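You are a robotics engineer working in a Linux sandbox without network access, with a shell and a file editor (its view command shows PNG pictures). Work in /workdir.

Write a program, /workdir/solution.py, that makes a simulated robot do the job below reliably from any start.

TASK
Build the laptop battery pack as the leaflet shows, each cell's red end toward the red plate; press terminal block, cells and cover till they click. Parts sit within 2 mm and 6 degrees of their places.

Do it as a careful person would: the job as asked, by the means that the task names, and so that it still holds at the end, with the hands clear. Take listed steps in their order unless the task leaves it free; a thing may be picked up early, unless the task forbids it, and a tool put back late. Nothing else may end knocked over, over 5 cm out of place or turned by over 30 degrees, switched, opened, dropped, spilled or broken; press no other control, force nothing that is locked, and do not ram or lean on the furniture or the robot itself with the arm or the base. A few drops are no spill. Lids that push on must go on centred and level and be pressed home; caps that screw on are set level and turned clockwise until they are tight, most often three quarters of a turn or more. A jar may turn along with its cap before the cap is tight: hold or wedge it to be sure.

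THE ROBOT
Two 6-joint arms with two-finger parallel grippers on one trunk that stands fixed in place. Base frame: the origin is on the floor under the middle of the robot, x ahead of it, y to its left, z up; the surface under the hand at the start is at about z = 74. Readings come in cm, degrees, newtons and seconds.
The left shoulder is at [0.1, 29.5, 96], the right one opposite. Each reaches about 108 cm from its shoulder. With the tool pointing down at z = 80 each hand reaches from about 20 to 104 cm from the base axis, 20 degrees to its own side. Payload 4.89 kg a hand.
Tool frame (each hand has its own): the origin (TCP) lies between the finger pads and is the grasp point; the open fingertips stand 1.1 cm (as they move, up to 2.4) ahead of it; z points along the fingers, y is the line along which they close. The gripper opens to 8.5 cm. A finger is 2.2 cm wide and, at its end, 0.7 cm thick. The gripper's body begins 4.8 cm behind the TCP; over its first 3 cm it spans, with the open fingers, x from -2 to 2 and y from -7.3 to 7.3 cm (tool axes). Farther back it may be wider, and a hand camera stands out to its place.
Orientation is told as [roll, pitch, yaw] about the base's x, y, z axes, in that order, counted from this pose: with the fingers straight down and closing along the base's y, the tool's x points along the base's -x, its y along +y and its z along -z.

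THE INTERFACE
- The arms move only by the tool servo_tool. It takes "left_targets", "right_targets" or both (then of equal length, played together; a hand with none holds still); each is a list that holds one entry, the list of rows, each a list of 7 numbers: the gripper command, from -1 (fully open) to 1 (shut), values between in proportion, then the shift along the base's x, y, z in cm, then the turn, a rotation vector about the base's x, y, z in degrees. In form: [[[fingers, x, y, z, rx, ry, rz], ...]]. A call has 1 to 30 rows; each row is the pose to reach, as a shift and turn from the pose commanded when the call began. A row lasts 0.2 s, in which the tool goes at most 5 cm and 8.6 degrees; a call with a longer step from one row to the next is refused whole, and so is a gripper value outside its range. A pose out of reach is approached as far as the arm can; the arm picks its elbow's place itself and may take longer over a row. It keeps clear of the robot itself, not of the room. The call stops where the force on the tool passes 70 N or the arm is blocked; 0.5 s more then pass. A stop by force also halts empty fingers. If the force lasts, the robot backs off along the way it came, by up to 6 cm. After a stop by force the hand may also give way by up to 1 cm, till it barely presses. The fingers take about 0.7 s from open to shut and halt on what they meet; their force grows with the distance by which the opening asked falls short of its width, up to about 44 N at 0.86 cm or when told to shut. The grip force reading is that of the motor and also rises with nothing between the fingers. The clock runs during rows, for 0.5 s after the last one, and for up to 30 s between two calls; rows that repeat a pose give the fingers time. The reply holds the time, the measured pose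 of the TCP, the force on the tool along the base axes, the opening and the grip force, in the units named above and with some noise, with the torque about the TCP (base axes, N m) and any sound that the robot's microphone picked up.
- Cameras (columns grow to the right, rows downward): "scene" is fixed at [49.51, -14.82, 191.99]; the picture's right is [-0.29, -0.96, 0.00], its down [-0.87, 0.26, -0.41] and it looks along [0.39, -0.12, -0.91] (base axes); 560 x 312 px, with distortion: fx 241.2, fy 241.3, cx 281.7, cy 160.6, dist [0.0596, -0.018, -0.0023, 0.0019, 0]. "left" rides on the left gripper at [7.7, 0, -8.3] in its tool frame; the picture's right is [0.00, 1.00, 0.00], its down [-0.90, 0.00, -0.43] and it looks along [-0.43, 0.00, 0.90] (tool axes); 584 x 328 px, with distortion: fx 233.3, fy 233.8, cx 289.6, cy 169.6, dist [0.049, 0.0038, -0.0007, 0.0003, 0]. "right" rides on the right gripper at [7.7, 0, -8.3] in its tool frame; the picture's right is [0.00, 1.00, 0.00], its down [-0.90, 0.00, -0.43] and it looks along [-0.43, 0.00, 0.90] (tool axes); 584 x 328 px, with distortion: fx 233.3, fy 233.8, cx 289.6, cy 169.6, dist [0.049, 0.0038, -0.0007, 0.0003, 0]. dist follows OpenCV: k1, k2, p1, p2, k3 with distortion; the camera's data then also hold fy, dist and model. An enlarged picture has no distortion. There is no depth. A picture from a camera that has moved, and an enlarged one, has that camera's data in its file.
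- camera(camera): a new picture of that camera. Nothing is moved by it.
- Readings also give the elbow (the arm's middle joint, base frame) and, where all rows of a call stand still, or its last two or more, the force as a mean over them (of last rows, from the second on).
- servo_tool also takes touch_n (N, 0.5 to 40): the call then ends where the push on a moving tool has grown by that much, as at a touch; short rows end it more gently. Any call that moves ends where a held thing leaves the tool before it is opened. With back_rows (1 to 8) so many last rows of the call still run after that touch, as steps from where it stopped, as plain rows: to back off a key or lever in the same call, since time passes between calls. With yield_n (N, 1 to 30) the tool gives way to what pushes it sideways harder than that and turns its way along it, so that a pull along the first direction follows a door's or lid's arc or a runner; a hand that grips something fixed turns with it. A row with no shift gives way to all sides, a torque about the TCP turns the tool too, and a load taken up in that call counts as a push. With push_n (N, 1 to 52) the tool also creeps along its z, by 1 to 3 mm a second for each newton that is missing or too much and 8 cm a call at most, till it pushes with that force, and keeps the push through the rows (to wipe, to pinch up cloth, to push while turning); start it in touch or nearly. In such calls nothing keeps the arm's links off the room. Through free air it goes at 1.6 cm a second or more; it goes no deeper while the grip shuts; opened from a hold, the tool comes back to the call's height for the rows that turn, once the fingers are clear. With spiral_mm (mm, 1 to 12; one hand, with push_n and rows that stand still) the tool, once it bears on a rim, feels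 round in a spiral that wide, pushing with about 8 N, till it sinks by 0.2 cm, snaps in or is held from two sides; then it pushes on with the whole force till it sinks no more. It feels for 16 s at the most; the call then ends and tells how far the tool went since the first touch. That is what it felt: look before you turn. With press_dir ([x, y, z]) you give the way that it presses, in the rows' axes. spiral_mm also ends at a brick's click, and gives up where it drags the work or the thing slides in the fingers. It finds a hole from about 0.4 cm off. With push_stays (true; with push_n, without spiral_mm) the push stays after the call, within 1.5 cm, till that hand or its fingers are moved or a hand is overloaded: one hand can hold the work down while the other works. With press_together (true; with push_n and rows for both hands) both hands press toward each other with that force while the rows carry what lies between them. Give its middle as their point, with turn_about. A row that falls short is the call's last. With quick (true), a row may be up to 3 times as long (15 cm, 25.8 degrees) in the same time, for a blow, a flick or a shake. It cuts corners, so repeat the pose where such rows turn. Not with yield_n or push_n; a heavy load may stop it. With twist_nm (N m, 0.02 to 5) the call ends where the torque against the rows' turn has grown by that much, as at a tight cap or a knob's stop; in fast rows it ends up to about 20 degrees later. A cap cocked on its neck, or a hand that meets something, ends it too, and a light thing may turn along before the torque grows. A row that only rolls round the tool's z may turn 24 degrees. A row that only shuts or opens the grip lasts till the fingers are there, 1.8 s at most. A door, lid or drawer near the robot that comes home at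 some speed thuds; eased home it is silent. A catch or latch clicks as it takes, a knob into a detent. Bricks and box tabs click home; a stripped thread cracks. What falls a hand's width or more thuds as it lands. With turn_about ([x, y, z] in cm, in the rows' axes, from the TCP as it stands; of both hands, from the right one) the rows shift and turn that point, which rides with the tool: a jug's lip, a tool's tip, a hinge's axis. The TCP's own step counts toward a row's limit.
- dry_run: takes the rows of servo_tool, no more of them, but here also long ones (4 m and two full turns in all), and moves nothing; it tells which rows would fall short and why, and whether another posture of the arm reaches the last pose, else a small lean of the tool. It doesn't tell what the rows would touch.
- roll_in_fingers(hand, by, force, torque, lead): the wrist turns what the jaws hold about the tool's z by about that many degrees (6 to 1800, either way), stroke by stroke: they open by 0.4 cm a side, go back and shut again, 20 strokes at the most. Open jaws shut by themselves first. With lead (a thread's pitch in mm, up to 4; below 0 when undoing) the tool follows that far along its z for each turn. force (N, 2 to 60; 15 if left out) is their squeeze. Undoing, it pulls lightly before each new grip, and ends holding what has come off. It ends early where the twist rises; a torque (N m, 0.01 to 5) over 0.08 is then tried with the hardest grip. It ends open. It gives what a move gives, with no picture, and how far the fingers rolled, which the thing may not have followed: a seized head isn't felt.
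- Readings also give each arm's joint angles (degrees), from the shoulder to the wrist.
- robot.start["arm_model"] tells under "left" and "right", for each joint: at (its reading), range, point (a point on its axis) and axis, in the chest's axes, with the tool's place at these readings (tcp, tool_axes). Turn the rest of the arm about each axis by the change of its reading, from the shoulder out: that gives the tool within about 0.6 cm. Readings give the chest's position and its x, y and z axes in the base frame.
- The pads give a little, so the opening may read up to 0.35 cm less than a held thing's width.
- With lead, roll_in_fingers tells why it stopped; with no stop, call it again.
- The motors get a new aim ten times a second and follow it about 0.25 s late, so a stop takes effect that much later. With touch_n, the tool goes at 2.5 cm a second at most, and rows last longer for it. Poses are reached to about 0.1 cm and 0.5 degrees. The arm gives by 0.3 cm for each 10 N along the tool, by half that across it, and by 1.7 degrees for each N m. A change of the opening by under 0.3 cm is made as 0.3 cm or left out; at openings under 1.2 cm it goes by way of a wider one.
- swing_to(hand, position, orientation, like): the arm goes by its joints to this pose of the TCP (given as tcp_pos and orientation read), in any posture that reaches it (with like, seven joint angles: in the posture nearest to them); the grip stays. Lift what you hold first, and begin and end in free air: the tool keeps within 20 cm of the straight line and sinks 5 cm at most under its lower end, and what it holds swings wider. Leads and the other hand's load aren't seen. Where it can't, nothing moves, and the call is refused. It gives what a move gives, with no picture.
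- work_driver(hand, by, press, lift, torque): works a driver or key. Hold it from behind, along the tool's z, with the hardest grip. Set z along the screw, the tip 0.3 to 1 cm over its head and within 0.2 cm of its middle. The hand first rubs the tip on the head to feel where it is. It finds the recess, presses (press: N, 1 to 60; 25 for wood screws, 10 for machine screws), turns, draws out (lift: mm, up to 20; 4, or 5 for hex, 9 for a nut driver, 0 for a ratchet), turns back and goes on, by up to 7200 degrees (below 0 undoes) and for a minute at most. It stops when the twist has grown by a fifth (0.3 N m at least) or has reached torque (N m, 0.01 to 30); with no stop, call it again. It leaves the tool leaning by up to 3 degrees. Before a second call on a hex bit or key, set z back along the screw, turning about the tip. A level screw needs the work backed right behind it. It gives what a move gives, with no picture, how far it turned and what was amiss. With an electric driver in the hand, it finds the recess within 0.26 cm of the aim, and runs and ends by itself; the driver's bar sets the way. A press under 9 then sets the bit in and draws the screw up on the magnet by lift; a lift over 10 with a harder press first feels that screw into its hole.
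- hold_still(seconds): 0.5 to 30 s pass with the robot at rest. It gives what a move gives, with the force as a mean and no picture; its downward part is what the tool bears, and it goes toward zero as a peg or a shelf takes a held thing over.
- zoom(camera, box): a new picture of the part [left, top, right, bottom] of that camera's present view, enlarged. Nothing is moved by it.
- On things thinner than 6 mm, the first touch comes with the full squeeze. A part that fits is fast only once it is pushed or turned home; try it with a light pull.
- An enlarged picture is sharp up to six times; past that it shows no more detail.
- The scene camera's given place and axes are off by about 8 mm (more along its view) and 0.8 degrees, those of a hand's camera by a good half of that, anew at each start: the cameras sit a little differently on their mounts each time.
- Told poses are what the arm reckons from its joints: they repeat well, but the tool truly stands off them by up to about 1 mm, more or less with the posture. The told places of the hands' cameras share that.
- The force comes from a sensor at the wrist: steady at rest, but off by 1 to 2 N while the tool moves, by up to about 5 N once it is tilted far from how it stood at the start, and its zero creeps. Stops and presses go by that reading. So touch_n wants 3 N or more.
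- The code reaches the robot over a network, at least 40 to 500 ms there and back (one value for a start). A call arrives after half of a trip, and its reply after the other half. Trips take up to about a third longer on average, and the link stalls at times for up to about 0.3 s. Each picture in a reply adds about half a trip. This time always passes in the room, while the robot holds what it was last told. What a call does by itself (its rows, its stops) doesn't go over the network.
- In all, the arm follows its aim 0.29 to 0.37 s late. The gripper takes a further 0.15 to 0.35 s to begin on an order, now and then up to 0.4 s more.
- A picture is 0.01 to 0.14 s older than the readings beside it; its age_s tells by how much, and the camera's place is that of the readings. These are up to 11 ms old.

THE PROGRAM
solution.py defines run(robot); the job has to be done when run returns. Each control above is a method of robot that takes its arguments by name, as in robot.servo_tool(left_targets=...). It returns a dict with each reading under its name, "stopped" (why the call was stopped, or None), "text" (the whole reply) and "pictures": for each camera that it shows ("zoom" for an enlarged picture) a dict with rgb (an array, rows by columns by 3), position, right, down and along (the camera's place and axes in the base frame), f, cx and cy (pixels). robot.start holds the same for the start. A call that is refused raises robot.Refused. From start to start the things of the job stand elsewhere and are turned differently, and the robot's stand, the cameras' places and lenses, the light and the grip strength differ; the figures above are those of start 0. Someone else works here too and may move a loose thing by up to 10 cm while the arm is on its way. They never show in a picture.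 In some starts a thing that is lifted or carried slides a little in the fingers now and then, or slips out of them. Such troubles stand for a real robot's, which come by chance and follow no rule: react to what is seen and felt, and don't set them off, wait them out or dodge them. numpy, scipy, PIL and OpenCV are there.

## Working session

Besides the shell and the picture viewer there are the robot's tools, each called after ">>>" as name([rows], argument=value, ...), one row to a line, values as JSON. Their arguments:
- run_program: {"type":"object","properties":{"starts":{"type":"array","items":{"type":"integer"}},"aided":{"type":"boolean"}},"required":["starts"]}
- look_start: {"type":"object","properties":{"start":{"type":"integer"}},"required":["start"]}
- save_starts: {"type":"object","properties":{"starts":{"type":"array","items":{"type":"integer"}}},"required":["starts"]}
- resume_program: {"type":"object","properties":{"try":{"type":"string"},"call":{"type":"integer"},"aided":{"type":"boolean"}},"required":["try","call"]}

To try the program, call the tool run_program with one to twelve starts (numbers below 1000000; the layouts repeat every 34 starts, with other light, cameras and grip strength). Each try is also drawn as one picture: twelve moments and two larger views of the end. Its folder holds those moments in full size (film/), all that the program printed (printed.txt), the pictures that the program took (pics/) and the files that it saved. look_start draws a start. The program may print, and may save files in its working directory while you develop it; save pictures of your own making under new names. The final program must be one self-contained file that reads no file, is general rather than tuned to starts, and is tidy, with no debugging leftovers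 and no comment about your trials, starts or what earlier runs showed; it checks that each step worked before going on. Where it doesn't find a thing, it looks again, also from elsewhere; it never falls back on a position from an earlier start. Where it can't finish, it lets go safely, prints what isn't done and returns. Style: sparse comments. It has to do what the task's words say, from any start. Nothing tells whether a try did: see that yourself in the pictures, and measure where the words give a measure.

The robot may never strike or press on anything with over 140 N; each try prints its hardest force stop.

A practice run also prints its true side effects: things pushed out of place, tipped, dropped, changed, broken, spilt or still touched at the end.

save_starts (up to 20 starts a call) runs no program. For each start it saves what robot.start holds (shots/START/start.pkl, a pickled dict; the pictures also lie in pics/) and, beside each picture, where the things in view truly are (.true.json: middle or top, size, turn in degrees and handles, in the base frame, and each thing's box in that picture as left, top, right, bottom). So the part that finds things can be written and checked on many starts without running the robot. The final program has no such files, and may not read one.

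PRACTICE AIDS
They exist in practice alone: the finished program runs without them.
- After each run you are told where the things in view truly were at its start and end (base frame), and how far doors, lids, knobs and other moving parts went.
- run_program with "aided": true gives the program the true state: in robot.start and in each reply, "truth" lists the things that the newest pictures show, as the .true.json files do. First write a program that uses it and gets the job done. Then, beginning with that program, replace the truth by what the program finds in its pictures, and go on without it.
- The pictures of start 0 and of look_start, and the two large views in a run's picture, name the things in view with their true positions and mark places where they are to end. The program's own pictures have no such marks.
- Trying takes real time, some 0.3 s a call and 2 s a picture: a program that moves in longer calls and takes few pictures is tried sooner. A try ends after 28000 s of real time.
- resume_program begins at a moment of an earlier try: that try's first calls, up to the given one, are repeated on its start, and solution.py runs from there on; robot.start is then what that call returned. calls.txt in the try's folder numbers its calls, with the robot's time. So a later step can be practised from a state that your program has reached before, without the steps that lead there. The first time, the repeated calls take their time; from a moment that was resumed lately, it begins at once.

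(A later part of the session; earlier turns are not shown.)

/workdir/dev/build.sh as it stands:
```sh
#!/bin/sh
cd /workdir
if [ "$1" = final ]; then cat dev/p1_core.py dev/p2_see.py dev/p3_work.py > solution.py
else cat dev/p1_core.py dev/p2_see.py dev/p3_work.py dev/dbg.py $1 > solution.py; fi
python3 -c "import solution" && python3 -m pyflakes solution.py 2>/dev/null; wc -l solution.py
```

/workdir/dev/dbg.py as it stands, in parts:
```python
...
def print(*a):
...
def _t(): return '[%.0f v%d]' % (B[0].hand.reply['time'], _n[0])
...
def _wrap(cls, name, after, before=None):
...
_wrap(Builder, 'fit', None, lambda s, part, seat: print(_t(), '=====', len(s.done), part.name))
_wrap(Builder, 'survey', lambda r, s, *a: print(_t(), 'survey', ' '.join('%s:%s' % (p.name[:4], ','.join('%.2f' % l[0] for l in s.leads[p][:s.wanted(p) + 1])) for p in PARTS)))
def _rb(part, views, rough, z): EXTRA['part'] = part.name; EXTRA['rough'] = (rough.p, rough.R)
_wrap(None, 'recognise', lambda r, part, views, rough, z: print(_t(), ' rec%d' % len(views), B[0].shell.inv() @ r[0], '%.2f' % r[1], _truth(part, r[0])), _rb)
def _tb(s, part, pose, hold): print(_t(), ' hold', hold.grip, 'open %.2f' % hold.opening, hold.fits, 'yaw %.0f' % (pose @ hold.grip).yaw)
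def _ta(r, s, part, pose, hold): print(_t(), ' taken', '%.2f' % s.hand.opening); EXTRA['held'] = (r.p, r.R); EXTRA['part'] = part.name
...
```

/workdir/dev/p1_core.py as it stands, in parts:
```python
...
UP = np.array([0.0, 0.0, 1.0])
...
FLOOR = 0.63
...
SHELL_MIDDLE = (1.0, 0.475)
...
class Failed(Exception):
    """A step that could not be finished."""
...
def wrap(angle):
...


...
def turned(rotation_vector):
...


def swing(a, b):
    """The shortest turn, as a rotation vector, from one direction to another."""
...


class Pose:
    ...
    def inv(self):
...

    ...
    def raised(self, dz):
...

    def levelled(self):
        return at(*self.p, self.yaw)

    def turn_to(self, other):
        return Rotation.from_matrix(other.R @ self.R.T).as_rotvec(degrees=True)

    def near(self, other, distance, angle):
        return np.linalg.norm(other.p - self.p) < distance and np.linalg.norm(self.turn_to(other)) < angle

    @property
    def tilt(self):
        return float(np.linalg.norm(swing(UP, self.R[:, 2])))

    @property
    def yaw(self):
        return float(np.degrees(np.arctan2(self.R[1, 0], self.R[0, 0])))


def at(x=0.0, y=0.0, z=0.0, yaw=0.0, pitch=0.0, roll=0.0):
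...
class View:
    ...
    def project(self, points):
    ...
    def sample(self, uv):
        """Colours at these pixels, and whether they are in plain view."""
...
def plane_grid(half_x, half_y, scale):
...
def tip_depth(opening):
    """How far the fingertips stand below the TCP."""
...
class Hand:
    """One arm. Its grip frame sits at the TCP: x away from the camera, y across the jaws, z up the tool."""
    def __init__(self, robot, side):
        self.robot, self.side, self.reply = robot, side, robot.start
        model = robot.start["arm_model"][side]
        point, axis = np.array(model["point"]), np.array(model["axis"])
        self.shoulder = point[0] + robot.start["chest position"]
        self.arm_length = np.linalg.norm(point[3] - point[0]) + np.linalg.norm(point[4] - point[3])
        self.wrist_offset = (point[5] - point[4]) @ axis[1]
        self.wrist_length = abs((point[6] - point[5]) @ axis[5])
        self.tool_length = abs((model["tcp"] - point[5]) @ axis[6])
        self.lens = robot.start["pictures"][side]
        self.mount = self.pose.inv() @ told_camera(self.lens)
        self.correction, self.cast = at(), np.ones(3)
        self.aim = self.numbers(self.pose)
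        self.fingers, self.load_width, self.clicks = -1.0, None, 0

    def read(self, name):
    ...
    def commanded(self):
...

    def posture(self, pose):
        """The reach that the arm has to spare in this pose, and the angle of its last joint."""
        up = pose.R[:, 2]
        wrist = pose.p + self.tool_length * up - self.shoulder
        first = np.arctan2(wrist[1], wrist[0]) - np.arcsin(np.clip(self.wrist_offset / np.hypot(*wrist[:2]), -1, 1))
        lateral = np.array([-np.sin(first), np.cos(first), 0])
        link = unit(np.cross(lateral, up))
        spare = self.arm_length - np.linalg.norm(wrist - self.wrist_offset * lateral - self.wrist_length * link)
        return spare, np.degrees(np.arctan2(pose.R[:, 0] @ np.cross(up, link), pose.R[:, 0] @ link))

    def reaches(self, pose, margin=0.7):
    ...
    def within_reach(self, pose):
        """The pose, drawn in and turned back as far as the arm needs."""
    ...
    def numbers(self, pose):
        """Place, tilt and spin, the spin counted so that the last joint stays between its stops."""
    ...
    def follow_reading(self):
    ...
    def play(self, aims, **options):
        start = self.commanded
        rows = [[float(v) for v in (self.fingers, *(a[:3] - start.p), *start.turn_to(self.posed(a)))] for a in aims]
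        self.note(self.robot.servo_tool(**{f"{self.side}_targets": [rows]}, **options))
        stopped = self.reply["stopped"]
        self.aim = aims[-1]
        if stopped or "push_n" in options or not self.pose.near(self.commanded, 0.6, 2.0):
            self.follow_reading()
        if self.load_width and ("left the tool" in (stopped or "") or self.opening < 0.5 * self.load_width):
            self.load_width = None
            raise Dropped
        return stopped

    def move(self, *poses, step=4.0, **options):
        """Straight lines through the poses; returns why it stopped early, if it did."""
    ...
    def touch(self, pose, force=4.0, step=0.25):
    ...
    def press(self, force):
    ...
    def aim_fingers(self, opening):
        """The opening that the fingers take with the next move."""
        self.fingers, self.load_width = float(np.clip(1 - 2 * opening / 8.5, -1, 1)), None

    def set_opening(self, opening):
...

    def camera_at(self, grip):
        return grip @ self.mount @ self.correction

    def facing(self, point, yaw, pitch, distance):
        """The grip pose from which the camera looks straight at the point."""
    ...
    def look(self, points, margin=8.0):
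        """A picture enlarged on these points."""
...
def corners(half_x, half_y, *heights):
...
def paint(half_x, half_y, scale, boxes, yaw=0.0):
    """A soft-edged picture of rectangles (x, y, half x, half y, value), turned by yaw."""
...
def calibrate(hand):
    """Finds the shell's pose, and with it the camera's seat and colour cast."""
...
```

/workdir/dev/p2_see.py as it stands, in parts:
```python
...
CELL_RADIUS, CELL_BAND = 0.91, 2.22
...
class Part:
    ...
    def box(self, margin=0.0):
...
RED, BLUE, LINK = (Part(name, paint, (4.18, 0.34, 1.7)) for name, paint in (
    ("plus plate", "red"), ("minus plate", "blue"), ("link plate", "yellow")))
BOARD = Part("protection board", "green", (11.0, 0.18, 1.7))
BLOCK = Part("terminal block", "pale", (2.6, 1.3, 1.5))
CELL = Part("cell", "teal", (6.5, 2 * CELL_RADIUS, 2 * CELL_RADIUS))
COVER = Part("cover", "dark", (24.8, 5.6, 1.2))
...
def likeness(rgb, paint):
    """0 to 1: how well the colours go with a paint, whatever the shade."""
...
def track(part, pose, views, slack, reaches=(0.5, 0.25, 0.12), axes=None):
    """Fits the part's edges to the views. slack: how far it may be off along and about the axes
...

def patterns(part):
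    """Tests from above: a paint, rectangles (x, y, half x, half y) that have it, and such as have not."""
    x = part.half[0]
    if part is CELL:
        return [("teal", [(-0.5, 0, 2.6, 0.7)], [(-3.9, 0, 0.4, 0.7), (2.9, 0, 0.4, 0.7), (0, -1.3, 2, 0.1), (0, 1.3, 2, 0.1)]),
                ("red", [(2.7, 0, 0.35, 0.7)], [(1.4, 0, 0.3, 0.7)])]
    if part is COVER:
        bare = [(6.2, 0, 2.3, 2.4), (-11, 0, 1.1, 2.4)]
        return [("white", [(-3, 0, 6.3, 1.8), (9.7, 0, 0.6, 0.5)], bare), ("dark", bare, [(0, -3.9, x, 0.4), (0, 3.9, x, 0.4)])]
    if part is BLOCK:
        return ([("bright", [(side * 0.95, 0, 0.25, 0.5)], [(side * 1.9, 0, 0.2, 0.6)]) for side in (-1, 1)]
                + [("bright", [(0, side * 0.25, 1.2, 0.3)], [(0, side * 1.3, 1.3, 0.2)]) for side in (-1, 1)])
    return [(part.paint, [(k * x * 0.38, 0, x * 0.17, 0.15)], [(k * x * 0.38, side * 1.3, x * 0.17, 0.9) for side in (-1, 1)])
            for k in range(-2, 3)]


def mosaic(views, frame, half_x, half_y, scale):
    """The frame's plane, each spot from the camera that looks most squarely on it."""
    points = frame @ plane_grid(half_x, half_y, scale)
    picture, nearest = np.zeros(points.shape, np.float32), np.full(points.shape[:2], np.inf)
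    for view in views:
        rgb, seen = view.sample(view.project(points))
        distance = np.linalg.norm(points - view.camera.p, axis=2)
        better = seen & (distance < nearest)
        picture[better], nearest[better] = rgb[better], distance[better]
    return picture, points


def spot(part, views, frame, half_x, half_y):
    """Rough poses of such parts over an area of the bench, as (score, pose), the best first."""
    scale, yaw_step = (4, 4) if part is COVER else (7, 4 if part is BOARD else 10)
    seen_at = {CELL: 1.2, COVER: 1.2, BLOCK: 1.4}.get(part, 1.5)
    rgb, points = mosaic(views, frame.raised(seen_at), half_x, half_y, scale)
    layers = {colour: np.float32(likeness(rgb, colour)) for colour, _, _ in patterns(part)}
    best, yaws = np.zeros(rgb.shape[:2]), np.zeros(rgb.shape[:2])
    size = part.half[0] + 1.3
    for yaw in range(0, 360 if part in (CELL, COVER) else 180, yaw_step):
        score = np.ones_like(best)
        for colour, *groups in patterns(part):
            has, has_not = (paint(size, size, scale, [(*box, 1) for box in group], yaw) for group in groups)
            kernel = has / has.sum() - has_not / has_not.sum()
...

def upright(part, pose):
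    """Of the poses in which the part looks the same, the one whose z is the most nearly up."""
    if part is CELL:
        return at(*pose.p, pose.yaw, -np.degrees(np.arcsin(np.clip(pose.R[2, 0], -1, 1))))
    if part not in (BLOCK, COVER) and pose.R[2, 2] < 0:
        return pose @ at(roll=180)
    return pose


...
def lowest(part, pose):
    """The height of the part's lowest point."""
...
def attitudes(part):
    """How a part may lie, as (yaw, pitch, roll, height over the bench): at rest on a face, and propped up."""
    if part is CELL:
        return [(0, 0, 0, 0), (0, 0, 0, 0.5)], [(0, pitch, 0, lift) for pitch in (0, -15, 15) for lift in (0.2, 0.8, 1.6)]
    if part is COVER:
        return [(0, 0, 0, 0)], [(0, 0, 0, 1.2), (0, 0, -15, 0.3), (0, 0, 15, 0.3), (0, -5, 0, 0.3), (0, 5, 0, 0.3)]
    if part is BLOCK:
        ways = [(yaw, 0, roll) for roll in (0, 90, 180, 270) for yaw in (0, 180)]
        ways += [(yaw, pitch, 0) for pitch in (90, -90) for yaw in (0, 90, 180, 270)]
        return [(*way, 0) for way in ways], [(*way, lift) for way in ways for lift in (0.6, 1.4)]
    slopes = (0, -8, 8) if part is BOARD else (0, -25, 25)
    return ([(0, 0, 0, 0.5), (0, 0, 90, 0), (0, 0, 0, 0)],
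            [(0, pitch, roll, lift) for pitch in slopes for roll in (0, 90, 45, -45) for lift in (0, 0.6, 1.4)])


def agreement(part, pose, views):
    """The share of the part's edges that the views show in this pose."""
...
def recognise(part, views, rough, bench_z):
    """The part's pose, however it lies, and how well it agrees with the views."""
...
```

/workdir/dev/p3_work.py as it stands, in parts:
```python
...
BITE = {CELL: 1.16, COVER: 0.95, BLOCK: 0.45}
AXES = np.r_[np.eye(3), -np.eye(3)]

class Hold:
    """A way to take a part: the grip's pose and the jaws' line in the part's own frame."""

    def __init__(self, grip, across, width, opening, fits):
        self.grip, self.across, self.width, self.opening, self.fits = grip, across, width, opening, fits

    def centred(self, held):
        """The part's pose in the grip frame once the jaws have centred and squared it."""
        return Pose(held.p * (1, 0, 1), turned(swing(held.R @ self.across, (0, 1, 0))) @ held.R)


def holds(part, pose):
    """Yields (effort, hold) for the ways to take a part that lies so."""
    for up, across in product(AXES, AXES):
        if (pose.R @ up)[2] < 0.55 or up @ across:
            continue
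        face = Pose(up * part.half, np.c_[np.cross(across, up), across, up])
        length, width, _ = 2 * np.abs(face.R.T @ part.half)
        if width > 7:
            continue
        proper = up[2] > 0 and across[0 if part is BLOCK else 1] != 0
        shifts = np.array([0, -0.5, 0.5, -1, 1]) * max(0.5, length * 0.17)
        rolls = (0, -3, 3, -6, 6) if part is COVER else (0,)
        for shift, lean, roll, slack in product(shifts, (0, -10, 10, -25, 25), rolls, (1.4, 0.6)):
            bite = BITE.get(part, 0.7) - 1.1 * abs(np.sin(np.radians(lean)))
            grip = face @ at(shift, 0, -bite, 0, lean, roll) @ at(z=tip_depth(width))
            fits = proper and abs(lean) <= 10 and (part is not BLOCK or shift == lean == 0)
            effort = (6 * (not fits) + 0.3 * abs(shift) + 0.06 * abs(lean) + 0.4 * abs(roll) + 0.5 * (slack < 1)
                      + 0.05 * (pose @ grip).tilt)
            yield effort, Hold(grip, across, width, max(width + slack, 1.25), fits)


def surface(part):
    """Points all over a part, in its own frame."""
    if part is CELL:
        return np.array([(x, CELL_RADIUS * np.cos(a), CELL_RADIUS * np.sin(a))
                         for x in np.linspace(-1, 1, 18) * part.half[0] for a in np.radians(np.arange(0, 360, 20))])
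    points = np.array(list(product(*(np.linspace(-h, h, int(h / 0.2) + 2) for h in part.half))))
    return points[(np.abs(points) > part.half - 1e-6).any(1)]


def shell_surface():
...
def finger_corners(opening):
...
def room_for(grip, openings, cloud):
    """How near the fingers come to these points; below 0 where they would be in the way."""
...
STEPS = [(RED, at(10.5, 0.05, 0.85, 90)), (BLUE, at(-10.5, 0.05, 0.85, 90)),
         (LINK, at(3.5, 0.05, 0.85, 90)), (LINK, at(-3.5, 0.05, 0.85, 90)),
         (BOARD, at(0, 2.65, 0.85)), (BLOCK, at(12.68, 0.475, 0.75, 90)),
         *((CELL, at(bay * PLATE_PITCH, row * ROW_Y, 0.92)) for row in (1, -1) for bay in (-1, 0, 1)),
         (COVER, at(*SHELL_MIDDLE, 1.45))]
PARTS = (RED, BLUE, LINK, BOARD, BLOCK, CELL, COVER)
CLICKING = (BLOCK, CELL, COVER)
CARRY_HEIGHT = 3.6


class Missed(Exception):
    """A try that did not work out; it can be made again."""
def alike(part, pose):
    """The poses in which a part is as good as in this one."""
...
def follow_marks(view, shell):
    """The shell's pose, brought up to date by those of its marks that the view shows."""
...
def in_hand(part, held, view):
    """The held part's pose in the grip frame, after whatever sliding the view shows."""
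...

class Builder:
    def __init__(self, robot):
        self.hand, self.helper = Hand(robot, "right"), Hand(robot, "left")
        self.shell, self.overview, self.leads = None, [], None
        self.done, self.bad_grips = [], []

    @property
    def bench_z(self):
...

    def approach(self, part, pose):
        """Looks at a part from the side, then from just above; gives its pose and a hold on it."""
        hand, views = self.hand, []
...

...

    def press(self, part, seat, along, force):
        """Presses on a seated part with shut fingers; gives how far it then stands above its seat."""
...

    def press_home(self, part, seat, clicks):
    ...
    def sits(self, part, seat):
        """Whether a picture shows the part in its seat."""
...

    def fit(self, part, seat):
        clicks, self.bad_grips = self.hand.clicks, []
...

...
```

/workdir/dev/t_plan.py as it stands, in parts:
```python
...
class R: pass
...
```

```bash
cd /workdir/dev; cp p1_core.py p1_old.py; cp p2_see.py p2_old.py; cp p3_work.py p3_old.py; python3 - <<'EOF'
import re
s=open('p1_core.py').read()
def rep(a,b):
    global s
    assert s.count(a)==1,(a,s.count(a))
    s=s.replace(a,b)
rep('''        self.fingers, self.load_width, self.clicks = -1.0, None, 0
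''','''        self.fingers, self.empty_below, self.clicks = -1.0, None, 0
''')
rep('''        if self.load_width and ("left the tool" in (stopped or "") or self.opening < 0.5 * self.load_width):
            self.load_width = None
''','''        if self.holding and ("left the tool" in (stopped or "") or self.opening < self.empty_below):
            self.empty_below = None
''')
rep('''    def posture(self, pose):''','''    @property
    def holding(self):
        return self.empty_below is not None

    def posture(self, pose):''')
rep('''        self.fingers, self.load_width = float(np.clip(1 - 2 * opening / 8.5, -1, 1)), None
''','''        self.fingers, self.empty_below = float(np.clip(1 - 2 * opening / 8.5, -1, 1)), None
''')
rep('''    def camera_at(self, grip):''','''    def grasp(self, width, down_to=0.0):
        """Shuts the fingers; whether they hold something of this width."""
        self.set_opening(down_to)
        if (width + down_to) / 2 < self.opening < width + 0.4:
            self.empty_below = (width + down_to) / 2
        return self.holding

    def camera_at(self, grip):''')
open('p1_core.py','w').write(s)

s=open('p2_see.py').read()
a=s.index('def patterns(part):'); b=s.index('def upright(part, pose):')
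s=s[:a]+'''def patterns(part):
    """How a part looks from above, as (roll, height of its top, tests).
    A test is a paint, rectangles (x, y, half x, half y) that have it, and such as have not."""
    x = part.half[0]
    if part is CELL:
        around = [(-3.9, 0, 0.4, 0.7), (2.9, 0, 0.4, 0.7), (0, -1.3, 2, 0.1), (0, 1.3, 2, 0.1)]
        return [(0, 1.2, [("teal", [(-0.5, 0, 2.6, 0.7)], around), ("red", [(2.7, 0, 0.35, 0.7)], [(1.4, 0, 0.3, 0.7)])])]
    if part is COVER:
        bare = [(6.2, 0, 2.3, 2.4), (-11, 0, 1.1, 2.4)]
        return [(0, 1.2, [("white", [(-3, 0, 6.3, 1.8), (9.7, 0, 0.6, 0.5)], bare),
                          ("dark", bare, [(0, -3.9, x, 0.4), (0, 3.9, x, 0.4)])])]
    if part is BLOCK:
        return [(0, 1.4, [("bright", [(side * 0.95, 0, 0.25, 0.5)], [(side * 1.9, 0, 0.2, 0.6)]) for side in (-1, 1)]
                 + [("bright", [(0, side * 0.25, 1.2, 0.3)], [(0, side * 1.3, 1.3, 0.2)]) for side in (-1, 1)])]
    stretches = [(k * x * 0.38, x * 0.17) for k in range(-2, 3)]
    on_edge = [(part.paint, [(at_x, 0, half, 0.15)], [(at_x, side * 1.3, half, 0.9) for side in (-1, 1)])
               for at_x, half in stretches]
    flat = [(part.paint, [(at_x, side * 0.7, half, 0.12)], [(at_x, side * 1.5, half, 0.3)])
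            for at_x, half in stretches[::2] for side in (-1, 1)]
    return [(0, 1.5, on_edge), (90, 0.4, flat)]


def mosaic(views, frame, half_x, half_y, scale):
    """The frame's plane, each spot from the camera that looks most squarely on it; its points; which are seen."""
    points = frame @ plane_grid(half_x, half_y, scale)
    picture, nearest = np.zeros(points.shape, np.float32), np.full(points.shape[:2], np.inf)
    for view in views:
        rgb, seen = view.sample(view.project(points))
        distance = np.linalg.norm(points - view.camera.p, axis=2)
        better = seen & (distance < nearest)
        picture[better], nearest[better] = rgb[better], distance[better]
    seen = nearest < np.inf
    picture[~seen] = np.median(picture[seen], axis=0)
    return picture, points, seen


def spot(part, views, frame, half_x, half_y):
    """Rough poses of such parts over an area of the bench, as (score, pose), the best first."""
    scale, yaw_step = (4, 4) if part is COVER else (7, 4 if part is BOARD else 10)
    size = part.half[0] + 1.3
    best = yaws = rolls = 0.0
    for roll, height, tests in patterns(part):
        rgb, points, _ = mosaic(views, frame.raised(height), half_x, half_y, scale)
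        layers = {colour: np.float32(likeness(rgb, colour)) for colour, _, _ in tests}
        for yaw in range(0, 360 if part in (CELL, COVER) else 180, yaw_step):
            score = 1.0
            for colour, *groups in tests:
                has, has_not = (paint(size, size, scale, [(*box, 1) for box in group], yaw) for group in groups)
                kernel = has / has.sum() - has_not / has_not.sum()
                score = score * np.maximum(cv2.filter2D(layers[colour], -1, kernel, borderType=cv2.BORDER_CONSTANT), 0)
            score = score ** (1 / len(tests)) * (1.3 if roll else 1.0)
            yaws, rolls = np.where(score > best, yaw, yaws), np.where(score > best, roll, rolls)
            best = np.maximum(best, score)
    found = []
    while best.max() > 0.2 and len(found) < 14:
        i = np.unravel_index(best.argmax(), best.shape)
        level = at(*points[i][:2], frame.p[2], frame.yaw + yaws[i])
        pose = level @ at(roll=rolls[i])
        found.append((float(best[i]), pose.raised(frame.p[2] - lowest(part, pose))))
        extent = np.abs(at(roll=rolls[i]).R @ part.half)[:2]
        best[(np.abs(level.inv() @ points)[..., :2] < extent * (1.2, 1) + 0.6).all(2)] = 0
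    return found


'''+s[b:]
rep('''        return [(0, 0, 0, 0)], [(0, 0, 0, 1.2), (0, 0, -15, 0.3), (0, 0, 15, 0.3), (0, -5, 0, 0.3), (0, 5, 0, 0.3)]''',
'''        return [(0, 0, 0, 0)], [(0, pitch, roll, lift) for pitch, roll in ((0, 0), (0, -15), (0, 15), (-5, 0), (5, 0))
                                for lift in (0.3, 1.3, 2.3)]''')
rep('''for pitch in (0, -15, 15) for lift in (0.2, 0.8, 1.6)]''','''for pitch in (0, -15, 15) for lift in (0.2, 0.8, 1.6, 2.3)]''')
rep('''for roll in (0, 90, 45, -45) for lift in (0, 0.6, 1.4)])''','''for roll in (0, 90, 45, -45) for lift in (0, 0.6, 1.4, 2.3)])''')
open('p2_see.py','w').write(s)

s=open('p3_work.py').read()
a=s.index('class Hold:'); b=s.index('def surface(part):')
s=s[:a]+'''class Hold:
    """A way to take a part, in the part's own frame. The z of face is the side that is to be up afterwards,
    its y the line of the jaws. use: "fit" it, "stand" it on edge with the other hand, or set it "aside"."""

    def __init__(self, grip, face, width, slack, use):
        self.grip, self.face, self.width, self.use = grip, face, width, use
        self.opening = max(width + slack, 1.25)

    def centred(self, held):
        """The part's pose in the grip frame once the jaws have centred and squared it."""
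        return Pose(held.p * (1, 0, 1), turned(swing(held.R @ self.face.R[:, 1], (0, 1, 0))) @ held.R)


def holds(part, pose):
    """Yields (effort, hold) for the ways to take a part that lies so."""
    for up, across, slack in product(AXES, AXES, (1.4, 0.6)):
        if (pose.R @ up)[2] < 0.55 or up @ across:
            continue
        face = Pose((0, 0, 0), np.c_[np.cross(across, up), across, up])
        length, width, height = 2 * np.abs(face.R.T @ part.half)
        if width > 7:
            continue
        tips, tight = at(z=tip_depth(width)), 0.5 * (slack < 1)
        proper = up[2] > 0 and across[0 if part is BLOCK else 1] != 0
        shifts = np.array([0, -0.5, 0.5, -1, 1]) * max(0.5, length * 0.17)
        rolls = (0, -3, 3, -6, 6) if part is COVER else (0,)
        for shift, lean, roll in product(shifts, (0, -10, 10, -25, 25), rolls):
            bite = min(BITE.get(part, 0.7), height - 0.05) - 1.1 * abs(np.sin(np.radians(lean)))
            grip = face @ at(shift, 0, height / 2 - bite, 0, lean, roll) @ tips
            use = "aside"
            if proper and abs(lean) <= 10 and (part is not BLOCK or shift == lean == 0):
                use = "fit"
            elif height < 0.5 and across[2] and lean == 0 and length / 2 - shift > 2.6:
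                use = "stand"
            effort = 6 * (1 - up[2]) + 6 * (use == "aside") + 0.3 * abs(shift) + 0.06 * abs(lean) + 0.4 * abs(roll)
            yield effort + tight + 0.05 * (pose @ grip).tilt, Hold(grip, face, width, slack, use)
        if part is BLOCK:
            # Taken with the hand leaning one way and set down leaning the other, it rolls onto its next side.
            for lean in (55, -35):
                side, (sine, cosine) = np.sign(lean), np.abs(at(yaw=lean).R[1, :2])
                x, z = max(1.1 * cosine + 0.1, length - 0.75), max(1.1 * sine + 0.1, height - 0.75)
                grip = face @ at(side * (x - length / 2), 0, z - height / 2, 0, lean) @ tips
                after = face @ at(pitch=90 * side)
                yield 6 * (1 - after.R[2, 2]) + 7.5 + tight, Hold(grip, after, width, slack, "aside")


'''+s[b:]
a=s.index('class Builder:')
s=s[:a]+'''def lies_in(part, pose, seat):
    """Whether a part lies so near its seat that it needs no more than a press."""
    if part not in CLICKING:
        return any(pose.near(way, 0.17, 5) for way in alike(part, seat))
    off = seat.inv() @ pose
    return np.hypot(*off.p[:2]) < 0.3 and off.p[2] < 0.6 and np.linalg.norm(seat.turn_to(pose)) < 6


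class Builder:
    def __init__(self, robot):
        self.hand, self.helper = Hand(robot, "right"), Hand(robot, "left")
        self.shell = self.leads = self.points = self.clutter = self.load = None
        self.done, self.bad_grips = [], []

    @property
    def bench_z(self):
        return self.shell.p[2] - FLOOR

    def inward(self, pose):
        """The pose, drawn in to where the hand can turn without its camera meeting anything."""
        x, y, z = self.shell.inv() @ pose.p
        return Pose(self.shell @ (*np.clip((x, y), *TURNING_ROOM), z), pose.R)

    def sticks_out(self, hand, grip):
        """How far the hand's camera and wrist stand beyond the open part of the bench."""
        places = (self.shell.inv() @ np.array([hand.camera_at(grip).p, grip @ (0, 0, 20)]))[:, :2]
        return float(np.linalg.norm(places - np.clip(places, (-27, -22), (38, 12)), axis=1).sum())

    def go(self, *poses, hand=None, **options):
        if (hand or self.hand).move(*poses, **options):
            raise Missed("the hand met something on its way")

    def travel(self, pose):
        """Empty-handed: up, across and down."""
        hand = self.hand
        start = hand.commanded
        height = max(self.bench_z + 7, min(start.p[2], pose.p[2]))
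        way = [p.raised(max(height - p.p[2], 0)) for p in (start, pose)]
        if abs(hand.numbers(pose)[5] - hand.aim[5]) > 25:
            way[1:1] = [self.inward(p) for p in way]
        self.go(*way, pose)

    def lift(self, height):
        self.hand.move(self.hand.commanded @ at(z=height), step=1.5)

    def outlook(self, point, distance):
        """A pose that looks down on a point, leaning out where that is far."""
        for pitch in range(14, -31, -4):
            grip = self.hand.facing(point, 0, pitch, distance)
            if self.hand.reaches(grip, 1.6):
                break
        return grip

    def survey(self, close=False):
        """Looks the bench over; notes where it is bare and, for each kind of part, where one seems to lie."""
        hand, views = self.hand, []
        hand.aim_fingers(1.4)
        columns, rows, distance = ((-22, -4, 14, 32), (-16, -4, 9), 27) if close else ((-17, 21), (-12, 9), 37)
        if (self.shell.inv() @ hand.pose.p)[0] > 0:
            columns = columns[::-1]
        for k, x in enumerate(columns):
            for y in rows[::-1 if k % 2 else 1]:
                middle = at(*(self.shell @ (x, y, -FLOOR)))
                self.travel(self.outlook(middle @ (distance / 6, 0, 0), distance))
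                views.append(hand.look(middle @ corners(0.38 * distance, 0.65 * distance)))
        area = (self.shell @ at(6, -1.5, -FLOOR), 38, 21.5)
        rgb, self.points, seen = mosaic(views, *area, MAP_SCALE)
        shade = np.log(cv2.blur(rgb, (3, 3)) + 6)
        shade -= np.median(shade, axis=(0, 1))
        self.clutter = np.float32(~seen | (np.ptp(shade, axis=2) > 0.13) | (np.abs(shade[..., 1]) > 0.4))
        self.clutter[self.beneath(self.shell @ at(*SHELL_MIDDLE), (13.5, 3.6))] = 3.0
        self.leads = {}
        for part in PARTS:
            self.leads[part] = sorted(((score * self.likely(part, pose), pose) for score, pose in spot(part, views, *area)),
                                      key=lambda lead: -lead[0])

    def beneath(self, pose, half):
        return (np.abs(pose.levelled().inv() @ self.points)[..., :2] < half).all(2)

    def likely(self, part, pose):
        """Discounts look-alikes: the leaflet, the cover's label, the shell's marks and what is fitted already."""
        x, y, _ = self.shell.inv() @ pose.p
        if any(kind is part and np.hypot(x - seat.p[0], y - seat.p[1]) < 1.0 for kind, seat in self.done):
            return 0.0
        on_shell = abs(x - SHELL_MIDDLE[0]) < 14.5 and abs(y - SHELL_MIDDLE[1]) < 3.6
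        on_cover = any((np.abs(cover.inv() @ pose.p) < COVER.half + (0, 0, 9)).all()
                       for _, cover in self.leads.get(COVER, [])[:1])
        if part is CELL and on_shell:
            return 1.5
        return 0.6 if y > 16.5 or part is BLOCK and (on_shell or on_cover) else 1.0

    def wanted(self, part):
        """The seats for this kind of part that are still to be filled."""
        return [seat for kind, seat in STEPS if kind is part and (kind, seat) not in self.done]

    def obstacles(self, near, views):
        """Points on the shell and on the parts around this place."""
        cloud = [self.shell @ shell_surface()] + [self.shell @ seat @ surface(part) for part, seat in self.done]
        for part in PARTS:
            for score, pose in self.leads[part][:len(self.wanted(part))]:
                if score > 0.5 and 0.7 < np.linalg.norm((pose.p - near)[:2]) < part.half[0] + 7:
                    seen, share = track(part, pose, views, (0.5, 0.5, 0.4, 1, 3, 5)) if views else (pose, 0)
                    cloud.append((seen if share > 0.6 else pose) @ surface(part))
        cloud = np.concatenate(cloud)
        return cloud[np.linalg.norm(cloud - near, axis=1) < 11]

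    def choose_hold(self, part, pose, views, stay=False):
        """The easiest hold that the arm reaches and that leaves the fingers room."""
        hand, options = self.hand, []
        for effort, hold in holds(part, pose):
            grip = pose @ hold.grip
            rise = max(self.bench_z + 0.06 - (grip @ finger_corners(hold.width))[:, 2].min(), 0)
            grip = grip.raised(rise)
            hold.grip = pose.inv() @ grip
            if hand.reaches(grip, 0.5) and hand.reaches(grip @ at(z=3.5), 0.3):
                effort += (rise + 0.25 * self.sticks_out(hand, grip) + 0.006 * abs(grip.yaw)
                           + (stay and not hand.pose.near(grip, 6, 15))
                           + 5 * sum(grip.near(bad, 0.3, 5) for bad in self.bad_grips))
                options.append((effort, hold))
        if not options:
            raise Missed(f"the {part.name} is out of reach")
        cloud, best = self.obstacles(pose.p, views), (np.inf, None)
        for effort, hold in sorted(options, key=lambda option: option[0]):
            if effort > best[0]:
                break
            room = room_for(pose @ hold.grip, (hold.opening, hold.width), cloud)
            effort += 6 * max(0.25 - room, 0) + 10 * (room < 0)
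            if effort < best[0]:
                best = (effort, hold)
        return best[1]

    def examine(self, part, pose):
        """Looks at a part from one side or two; gives the views, its pose and how well they agree."""
        hand, views = self.hand, []
        grip = min((at(*pose.p[:2], self.bench_z + 10.5, pose.yaw + turn) for turn in (0, 180)),
                   key=lambda g: 0.01 * abs(g.yaw) + self.sticks_out(hand, g))
        side = 1 if (grip.inv() @ self.shell.p)[1] > 0 else -1
        second = grip @ at(2, -8 * side, 0)
        hand.aim_fingers(1.4)
        for station in (grip @ at(2, 9 * side, 0), second if self.sticks_out(hand, second) < 6 else grip @ at(2, 16 * side, -1)):
            self.travel(hand.within_reach(station))
            views.append(hand.look(pose @ part.box(2.0)))
            seen, share = recognise(part, views, pose, self.bench_z)
            if share < 0.25 or share > 0.8 and part in CLICKING and seen.tilt < 5 and lowest(part, seen) < self.bench_z + 0.25:
                break
        return views, seen, share

    def approach(self, part, pose, seat):
        """Gives the part's pose and a hold on it, from just above it; no hold if it lies in the seat already."""
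        hand = self.hand
        sides, pose, share = self.examine(part, pose)
        views = sides
        for _ in range(4):
            if share < (0.65 if part is BLOCK else 0.5) or agreement(part, pose, views[-1:]) < 0.3:
                break
            seats = [s for s in self.wanted(part) if lies_in(part, pose, self.shell @ s)]
            if seats:
                return (pose, None) if seat in seats else None
            hold = self.choose_hold(part, pose, views, stay=views != sides)
            above = pose @ hold.grip @ at(z=3.5)
            hand.aim_fingers(hold.opening)
            if views != sides and hand.pose.near(above, 1.5, 15):
                return pose, hold
            self.travel(above)
            views = sides + [hand.look(pose @ part.box(2.0 if part is CELL else 1.2))]
            pose, share = recognise(part, views, pose, self.bench_z)
        return None

    def find(self, part, seat):
        for search in ("known", "wide", "close", "wide"):
            if search != "known":
                self.survey(search == "close")
            for _ in range(1 if search == "known" else 6):
                if self.leads and self.leads[part] and self.leads[part][0][0] > 0:
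                    found = self.approach(part, self.leads[part].pop(0)[1], seat)
                    if found:
                        return found
        raise Failed(f"the {part.name} was not found")

    def take(self, part, pose, hold):
        """Grips the part and lifts it; gives its pose in the grip frame."""
        hand, grip = self.hand, pose @ hold.grip
        flat = part not in CLICKING and abs(hold.face.R[1, 2]) > 0.5
        hand.follow_reading()
        self.go(grip @ at(z=2.0))
        if hand.touch(grip @ at(z=-0.3 * flat), 4.0, 0.3) and flat:
            hand.press(3.0)
        if hand.pose.near(grip, 0.3 + 0.1 * flat, 3):
            if hand.grasp(hold.width, flat * (hold.width - 0.45)):
                held = hold.centred(hand.pose.inv() @ pose)
                self.load = (part, held, hold)
                if not hand.touch(hand.commanded @ at(z=1.2), 15.0, 0.4):
                    if lowest(part, pose) < self.bench_z + 0.25 and pose.tilt < 3:
                        self.clutter[self.beneath(pose, part.half[:2] + 1.0)] = 0.0
                    return held
            hand.set_opening(hold.opening)
        self.bad_grips.append(grip)
        raise Missed(f"the {part.name} was not gripped")

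    def crowding(self, half_x, half_y):
        """For each point of the bench, how much stands within these distances of it."""
        return cv2.blur(self.clutter, (int(2 * half_x * MAP_SCALE) | 1, int(2 * half_y * MAP_SCALE) | 1))

    def route(self, part, start, end):
        """Where to turn and where to come in from, so that a part that slips is likely to fall on bare mat."""
        places = (self.shell.inv() @ self.points)[..., :2]
        turns = places[::4, ::4].reshape(-1, 2)
        turns = turns[(np.clip(turns, *TURNING_ROOM) == turns).all(1)]
        start_xy, end_xy = ((self.shell.inv() @ pose.p)[:2] for pose in (start, end))
        passing, turning = (self.crowding(k * part.half[0] + 1, k * part.half[0] + 1) for k in (0.5, 0.85))

        def look_up(values, xy):
            column, row = np.moveaxis(np.round((xy - places[0, 0]) * MAP_SCALE).astype(int), -1, 0)
            return values[np.clip(row, 0, values.shape[0] - 1), np.clip(column, 0, values.shape[1] - 1)]

        def leg(a, b):
            along = a + (b - a) * np.linspace(0, 1, 25)[:, None, None]
            return (look_up(passing, along).mean(0) + 0.12) * np.linalg.norm(b - a, axis=-1) / 3.0

        rows, options = abs(wrap(end.yaw - start.yaw)) / 8 + 1, []
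        for lane in (-5.5, 6.5):
            beside = np.array([end_xy[0], lane])
            cost = leg(start_xy, turns) + rows * look_up(turning, turns) + leg(turns, beside) + leg(beside[None], end_xy)
            options.append((cost.min(), turns[cost.argmin()], beside))
        return [self.shell @ (*xy, 0) for xy in min(options, key=lambda option: option[0])[1:]]

    def carry(self, part, held, goal, into_shell=False):
        """Takes the held part, just clear of everything, to above the goal."""
        start, end = (p.raised(max(self.bench_z + CARRY_HEIGHT - lowest(part, p), 0)) for p in (self.hand.commanded @ held, goal))
        turn, beside = self.route(part, start, end) if into_shell and part is not COVER else [self.inward(end).p] * 2
        way = [start, *(Pose((*place[:2], max(start.p[2], end.p[2])), pose.R)
                        for place, pose in ((turn, start), (turn, end), (beside, end))), end]
        self.go(*(p @ held.inv() for p in way), step=3.0)
        return end

    def let_go(self, width):
        self.hand.set_opening(max(1.4, width + 0.45))
        self.lift(4.0)

    def free_spot(self, half_x, half_y, effort):
        """A point with bare mat this far around it, where the effort for each point of the bench is low."""
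        x, y = np.moveaxis(self.shell.inv() @ self.points, -1, 0)[:2]
        effort = (effort + 64 * half_x * half_y * self.crowding(half_x, half_y)
                  + 3 * np.maximum(np.abs(x - 3) - 24, 0) + 3 * np.maximum(np.abs(y + 3) - 11, 0))
        return self.points[np.unravel_index(effort.argmin(), effort.shape)]

    def set_aside(self, part, held, hold):
        """Puts the held part down on bare mat, where it can be taken properly."""
        hand = self.hand
        now = hand.commanded @ held
        distance = np.linalg.norm((self.points - now.p)[..., :2], axis=2)
        far = np.maximum(np.linalg.norm((self.points - hand.shoulder)[..., :2], axis=2) - 80, 0)
        place = self.free_spot(part.half[0] + 1.8, part.half[1] + 2.6, 0.1 * distance + 20 * (distance < 3) + far)
        ways = [at(*place, self.shell.yaw + turn) @ hold.face.inv() for turn in (0, 90, 180, 270)]
        ways = [way.raised(self.bench_z - lowest(part, way)) for way in ways
                if part is BLOCK or abs(way.R[:, 0] @ self.shell.R[:, 1]) < 0.5]
        goal = min(ways, key=lambda way: 100 * (not hand.reaches(way.raised(4) @ held.inv()))
                   + self.sticks_out(hand, way @ held.inv()) + 0.02 * np.linalg.norm(now.turn_to(way)))
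        self.carry(part, held, goal)
        self.go(goal.raised(1.0) @ held.inv(), step=1.5)
        hand.touch(goal.raised(-0.6) @ held.inv())
        self.let_go(hold.width + 0.5)
        self.leads[part].insert(0, (1.0, goal))

    def stand_on_edge(self, part, held, hold):
        """The left hand takes the end of a part that lay flat and rolls it a quarter turn; the right takes it anew."""
        hand, helper, thickness = self.hand, self.helper, 2 * part.half[1]
        far = sum(np.maximum(np.linalg.norm((self.points - h.shoulder)[..., :2], axis=2) - reach, 0)
                  for h, reach in ((hand, 78), (helper, 90)))
        place = self.free_spot(3.5, 3.5, 10 * far + 0.1 * np.linalg.norm(self.points - hand.pose.p, axis=2))
        heading = np.degrees(np.arctan2(*(helper.shoulder - place)[1::-1]))
        self.carry(part, held, at(*place[:2], self.bench_z + 6, heading, -35) @ hold.face.inv())
        end = at(part.half[0] - min(0.45 * part.half[0], 2.0) + tip_depth(thickness), pitch=90)
        side = min((90, -90), key=lambda turn: (hand.pose @ held @ hold.face @ end @ at(yaw=turn) @ (-1, 0, 0))[0])
        end = end @ at(yaw=side)
        try:
            helper.aim_fingers(1.7)
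            back = hand.pose @ held @ hold.face @ end @ at(z=4)
            self.go(back @ at(z=10), back, hand=helper)
            now = hand.pose @ in_hand(part, held, hand.look(hand.pose @ held @ part.box(1.0))) @ hold.face
            if helper.touch(now @ end, 6.0, 0.5) or not helper.grasp(thickness):
                raise Missed(f"the {part.name} was not handed over")
            self.let_go(hold.width + 0.3)
            self.go(helper.commanded @ at(yaw=side), hand=helper)
            hold = Hold(at(-0.3, 0, part.half[2] - 0.7 + tip_depth(thickness)), at(), thickness, 1.4, "fit")
            hand.aim_fingers(hold.opening)
            self.go(now @ hold.grip @ at(z=2.0))
            if hand.touch(now @ hold.grip, 6.0, 0.5) or not hand.grasp(thickness):
                raise Missed(f"the {part.name} was not handed back")
            held = hold.centred(hand.pose.inv() @ now)
            self.load = (part, held, hold)
        finally:
            helper.set_opening(1.7)
            helper.move(helper.commanded @ at(z=14), PARKED)
        return held, hold

    def lower(self, part, grip):
        """Lowers the held part into its seat; whether it went in."""
        hand = self.hand
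        depth = 0.0
        if part is CELL:
            depth = max(self.shell.p[2] + 1.85 - (grip @ finger_corners(2 * CELL_RADIUS))[:, 2].min(), 0)
        allowed = depth + {CELL: 0.2, COVER: 0.55}.get(part, 0.3)
        hand.follow_reading()
        self.go(grip.raised(hand.aim[2] - grip.p[2]), grip.raised(2.1 if part is CELL else 1.4), step=1.5)
        free = hand.read("ft_torque")
        for _ in range(4):
            hand.touch(grip.raised(depth if part is CELL else -0.3))
            if hand.pose.p[2] - grip.p[2] < allowed:
                return True
            if part is not CELL:
                hand.play([hand.aim] * 3, push_n=9.0, spiral_mm=3.0)
                return hand.pose.p[2] - grip.p[2] < allowed
            hand.press(6.0)
            lever = np.cross(UP, hand.read("ft_torque") - free) @ self.shell.R[:, 0]
            grip = Pose(grip.p - 0.08 * np.sign(lever) * self.shell.R[:, 0], grip.R)
            self.go(grip.raised(2.1), step=0.5)
        return False

    def insert(self, part, seat, held, hold):
        hand = self.hand
        seat = min(alike(part, seat), key=lambda s: abs((self.shell @ s @ held.inv()).yaw))
        hover = self.carry(part, held, self.shell @ seat, into_shell=True)
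        for _ in range(3):
            view = hand.look(np.r_[hand.pose @ held @ part.box(0.6), self.shell @ seat @ corners(3, 3)])
            held, self.shell = in_hand(part, held, view), follow_marks(view, self.shell)
            if self.lower(part, self.shell @ seat @ held.inv()):
                if part is COVER:
                    hand.press(25.0)
                self.let_go(hold.width)
                return
            self.go(hover @ held.inv(), step=1.0)
        raise Missed(f"the {part.name} did not go in")

'''+s[s.index('    def press(self, part, seat, along, force):'):]
a=s.index('    def fit(self, part, seat):')
s=s[:a]+'''    def unload(self):
        """Frees the hand: on bare mat if it can, else on whatever is below."""
        hand = self.hand
        try:
            if hand.holding:
                self.set_aside(*self.load)
        except (Dropped, Missed):
            if hand.holding:
                hand.empty_below = None
                hand.touch(hand.commanded.raised(self.bench_z + 2 - hand.pose.p[2]))
                self.let_go(hand.opening)
        hand.move(hand.commanded.raised(4.0), step=1.5)

    def attempt(self, part, seat, clicks):
        """One go at a step; False where the part was only set aside for a better hold."""
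        pose, hold = self.find(part, seat)
        if hold:
            held = self.take(part, pose, hold)
            if hold.use == "aside":
                self.set_aside(part, held, hold)
                return False
            if hold.use == "stand":
                held, hold = self.stand_on_edge(part, held, hold)
            self.insert(part, seat, held, hold)
        if part in CLICKING:
            self.press_home(part, seat, clicks)
        if not self.sits(part, seat):
            raise Missed(f"the {part.name} is not in its seat")
        return True

    def fit(self, part, seat):
        clicks, self.bad_grips = self.hand.clicks, []
        for _ in range(14):
            try:
                if self.attempt(part, seat, clicks):
                    return
            except (Dropped, Missed) as trouble:
                print(str(trouble) or f"the {part.name} slipped out of the fingers", "- trying again")
                self.unload()
                self.leads = None
        raise Failed(f"the {part.name} could not be fitted")

    def build(self):
        hand = self.hand
        self.helper.move(PARKED)
        hand.move(at(*hand.aim[:2], 112))
        self.shell = calibrate(hand)
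        for step in STEPS:
            self.fit(*step)
            self.done.append(step)

    def withdraw(self):
        self.unload()
        self.hand.aim_fingers(8.5)
        self.hand.move(self.hand.within_reach(self.hand.commanded.raised(12.0)))


def run(robot):
    builder = Builder(robot)
    try:
        builder.build()
        print("The battery pack is built.")
    except (Failed, robot.Refused) as trouble:
        print(f"Stopped: {trouble}. Not fitted:", ", ".join(step[0].name for step in STEPS if step not in builder.done))
    builder.withdraw()
'''
rep('''PARTS = (RED, BLUE, LINK, BOARD, BLOCK, CELL, COVER)''','''PARTS = (COVER, RED, BLUE, LINK, BOARD, BLOCK, CELL)''')
rep('''CARRY_HEIGHT = 3.6
''','''CARRY_HEIGHT = 3.3
TURNING_ROOM = ((-22, -14), (28, 6))
MAP_SCALE = 4
PARKED = at(40, 38, 112)
''')
open('p3_work.py','w').write(s)

s=open('dbg.py').read()
rep("hold.fits, 'yaw %.0f'","hold.use, 'yaw %.0f'")
rep("s.leads[p][:s.wanted(p) + 1]","s.leads[p][:len(s.wanted(p)) + 1]")
s+='''_wrap(Builder, 'route', lambda r, s, part, start, end: print('      route', *[np.round((s.shell.inv() @ p)[:2]) for p in (start.p, *r, end.p)]))
_wrap(Hand, 'grasp', lambda r, s, *a: s.side == 'left' and print(_t(), ' left grasp', r, s.opening, s.read('wrist_force'), s.pose, s.commanded, s.read('joint angles')))
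_wrap(Builder, 'stand_on_edge', lambda r, s, part, *a: print(_t(), ' stood', r[0], s.hand.opening))
'''
open('dbg.py','w').write(s)
EOF
./build.sh; cat t_plan.py | head -40
```

```text
1426 solution.py
exec(open('/workdir/dev/lib.py').read())
import json,time
class R: pass
for st in range(20):
    r=R(); r.start=pickle.load(open(f'/workdir/shots/{st}/start.pkl','rb'))
    T=[]
    for f in glob.glob(f'/workdir/shots/{st}/pics/*.true.json'):
        j=json.load(open(f)); j=j if isinstance(j,list) else j.get('things',j)
        for t in j:
            if 'centre' in t and not any(t['name']==u['name'] and np.linalg.norm(np.subtract(t['centre'],u['centre']))<.5 for u in T): T.append(t)
    sh=[t for t in T if 'shell' in t['name']]
    if not sh: print(st,'no shell'); continue
    b=Builder(r); b.shell=at(*sh[0]['centre'][:2],74.63,sh[0]['yaw'])@at(-1,-.475)
    allp={p:[(1.0,q) for q in truths(T,n)] for n,(p,_) in NAMES.items()}
    out=[];t0=time.time()
    for part in PARTS:
        for k,(s,q) in enumerate(allp[part]):
            b.leads={p:[l for l in v if l[1] is not q] for p,v in allp.items()}
            try:
                h=b.choose_hold(part,q,[])
                if not h.fits or h.grip.tilt>1 or abs(h.grip.p[:2]).max()>.01 or h.opening<h.width+1.3: out.append('%s%s %s o%.1f'%(part.name[:5],h.grip,h.fits,h.opening-h.width))
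            except Missed as e: out.append(str(e))
    print(st,round(b.shell.yaw),'%.1fs'%(time.time()-t0),*out)
```

```bash
cd /workdir/dev; python3 - <<'EOF'
s=open('p3_work.py').read()
def rep(a,b):
    global s
    assert s.count(a)==1,(a,s.count(a))
    s=s.replace(a,b)
rep('''        self.done, self.bad_grips = [], []
''','''        self.done, self.landed, self.bad_grips = [], [], []
''')
rep('''for kind, seat in self.done):
            return 0.0''','''for kind, seat in self.done + self.landed):
            return 0.0''')
rep('''surface(part) for part, seat in self.done]''','''surface(part) for part, seat in self.done + self.landed]''')
rep('''    def approach(self, part, pose, seat):
        """Gives the part's pose and a hold on it, from just above it; no hold if it lies in the seat already."""''',
'''    def approach(self, part, pose):
        """Gives the part's pose and a hold on it, from just above it. One that has fallen into a seat is left there."""''')
rep('''            seats = [s for s in self.wanted(part) if lies_in(part, pose, self.shell @ s)]
            if seats:
                return (pose, None) if seat in seats else None
''','''            for seat in self.wanted(part):
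                if lies_in(part, pose, self.shell @ seat):
                    self.landed.append((part, seat))
                    return None
''')
rep('''                if self.leads and self.leads[part] and self.leads[part][0][0] > 0:
                    found = self.approach(part, self.leads[part].pop(0)[1], seat)
                    if found:
                        return found
''','''                found = None
                if (part, seat) not in self.landed and self.leads and self.leads[part] and self.leads[part][0][0] > 0:
                    found = self.approach(part, self.leads[part].pop(0)[1])
                if found or (part, seat) in self.landed:
                    return found
''')
rep('''        pose, hold = self.find(part, seat)
        if hold:
            held''','''        found = self.find(part, seat)
        self.landed = [step for step in self.landed if step != (part, seat)]
        if found:
            pose, hold = found
            held''')
rep("effort += (rise + 0.25","effort += (4 * rise + 0.25")
open('p3_work.py','w').write(s)
EOF
cat > x_drop.py <<'EOF'

STEPS[:] = [STEPS[k] for k in (0, 2, 4, 5)]
_dropped = []
_insert = Builder.insert
def _ins(self, part, seat, held, hold):
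    if part in _dropped: return _insert(self, part, seat, held, hold)
    _dropped.append(part)
    hand = self.hand
    now = hand.commanded @ held
    place = self.free_spot(6, 4, 0.1 * np.linalg.norm(self.points - now.p, axis=2))
    rng = np.random.default_rng(int(abs(hand.pose.p.sum()) * 100))
    goal = Pose(place + (0, 0, 3.5), turned((0, 0, rng.uniform(-40, 40))) @ now.R)
    self.carry(part, held, goal)
    tilt = at(roll=35) if part is not BLOCK else [at(roll=45), at(roll=-45)][rng.integers(2)]
    self.go(goal @ tilt @ held.inv())
    hand.set_opening(4.5)
    raise Dropped
Builder.insert = _ins
EOF
./build.sh dev/x_drop.py
```

```text
1448 solution.py
```

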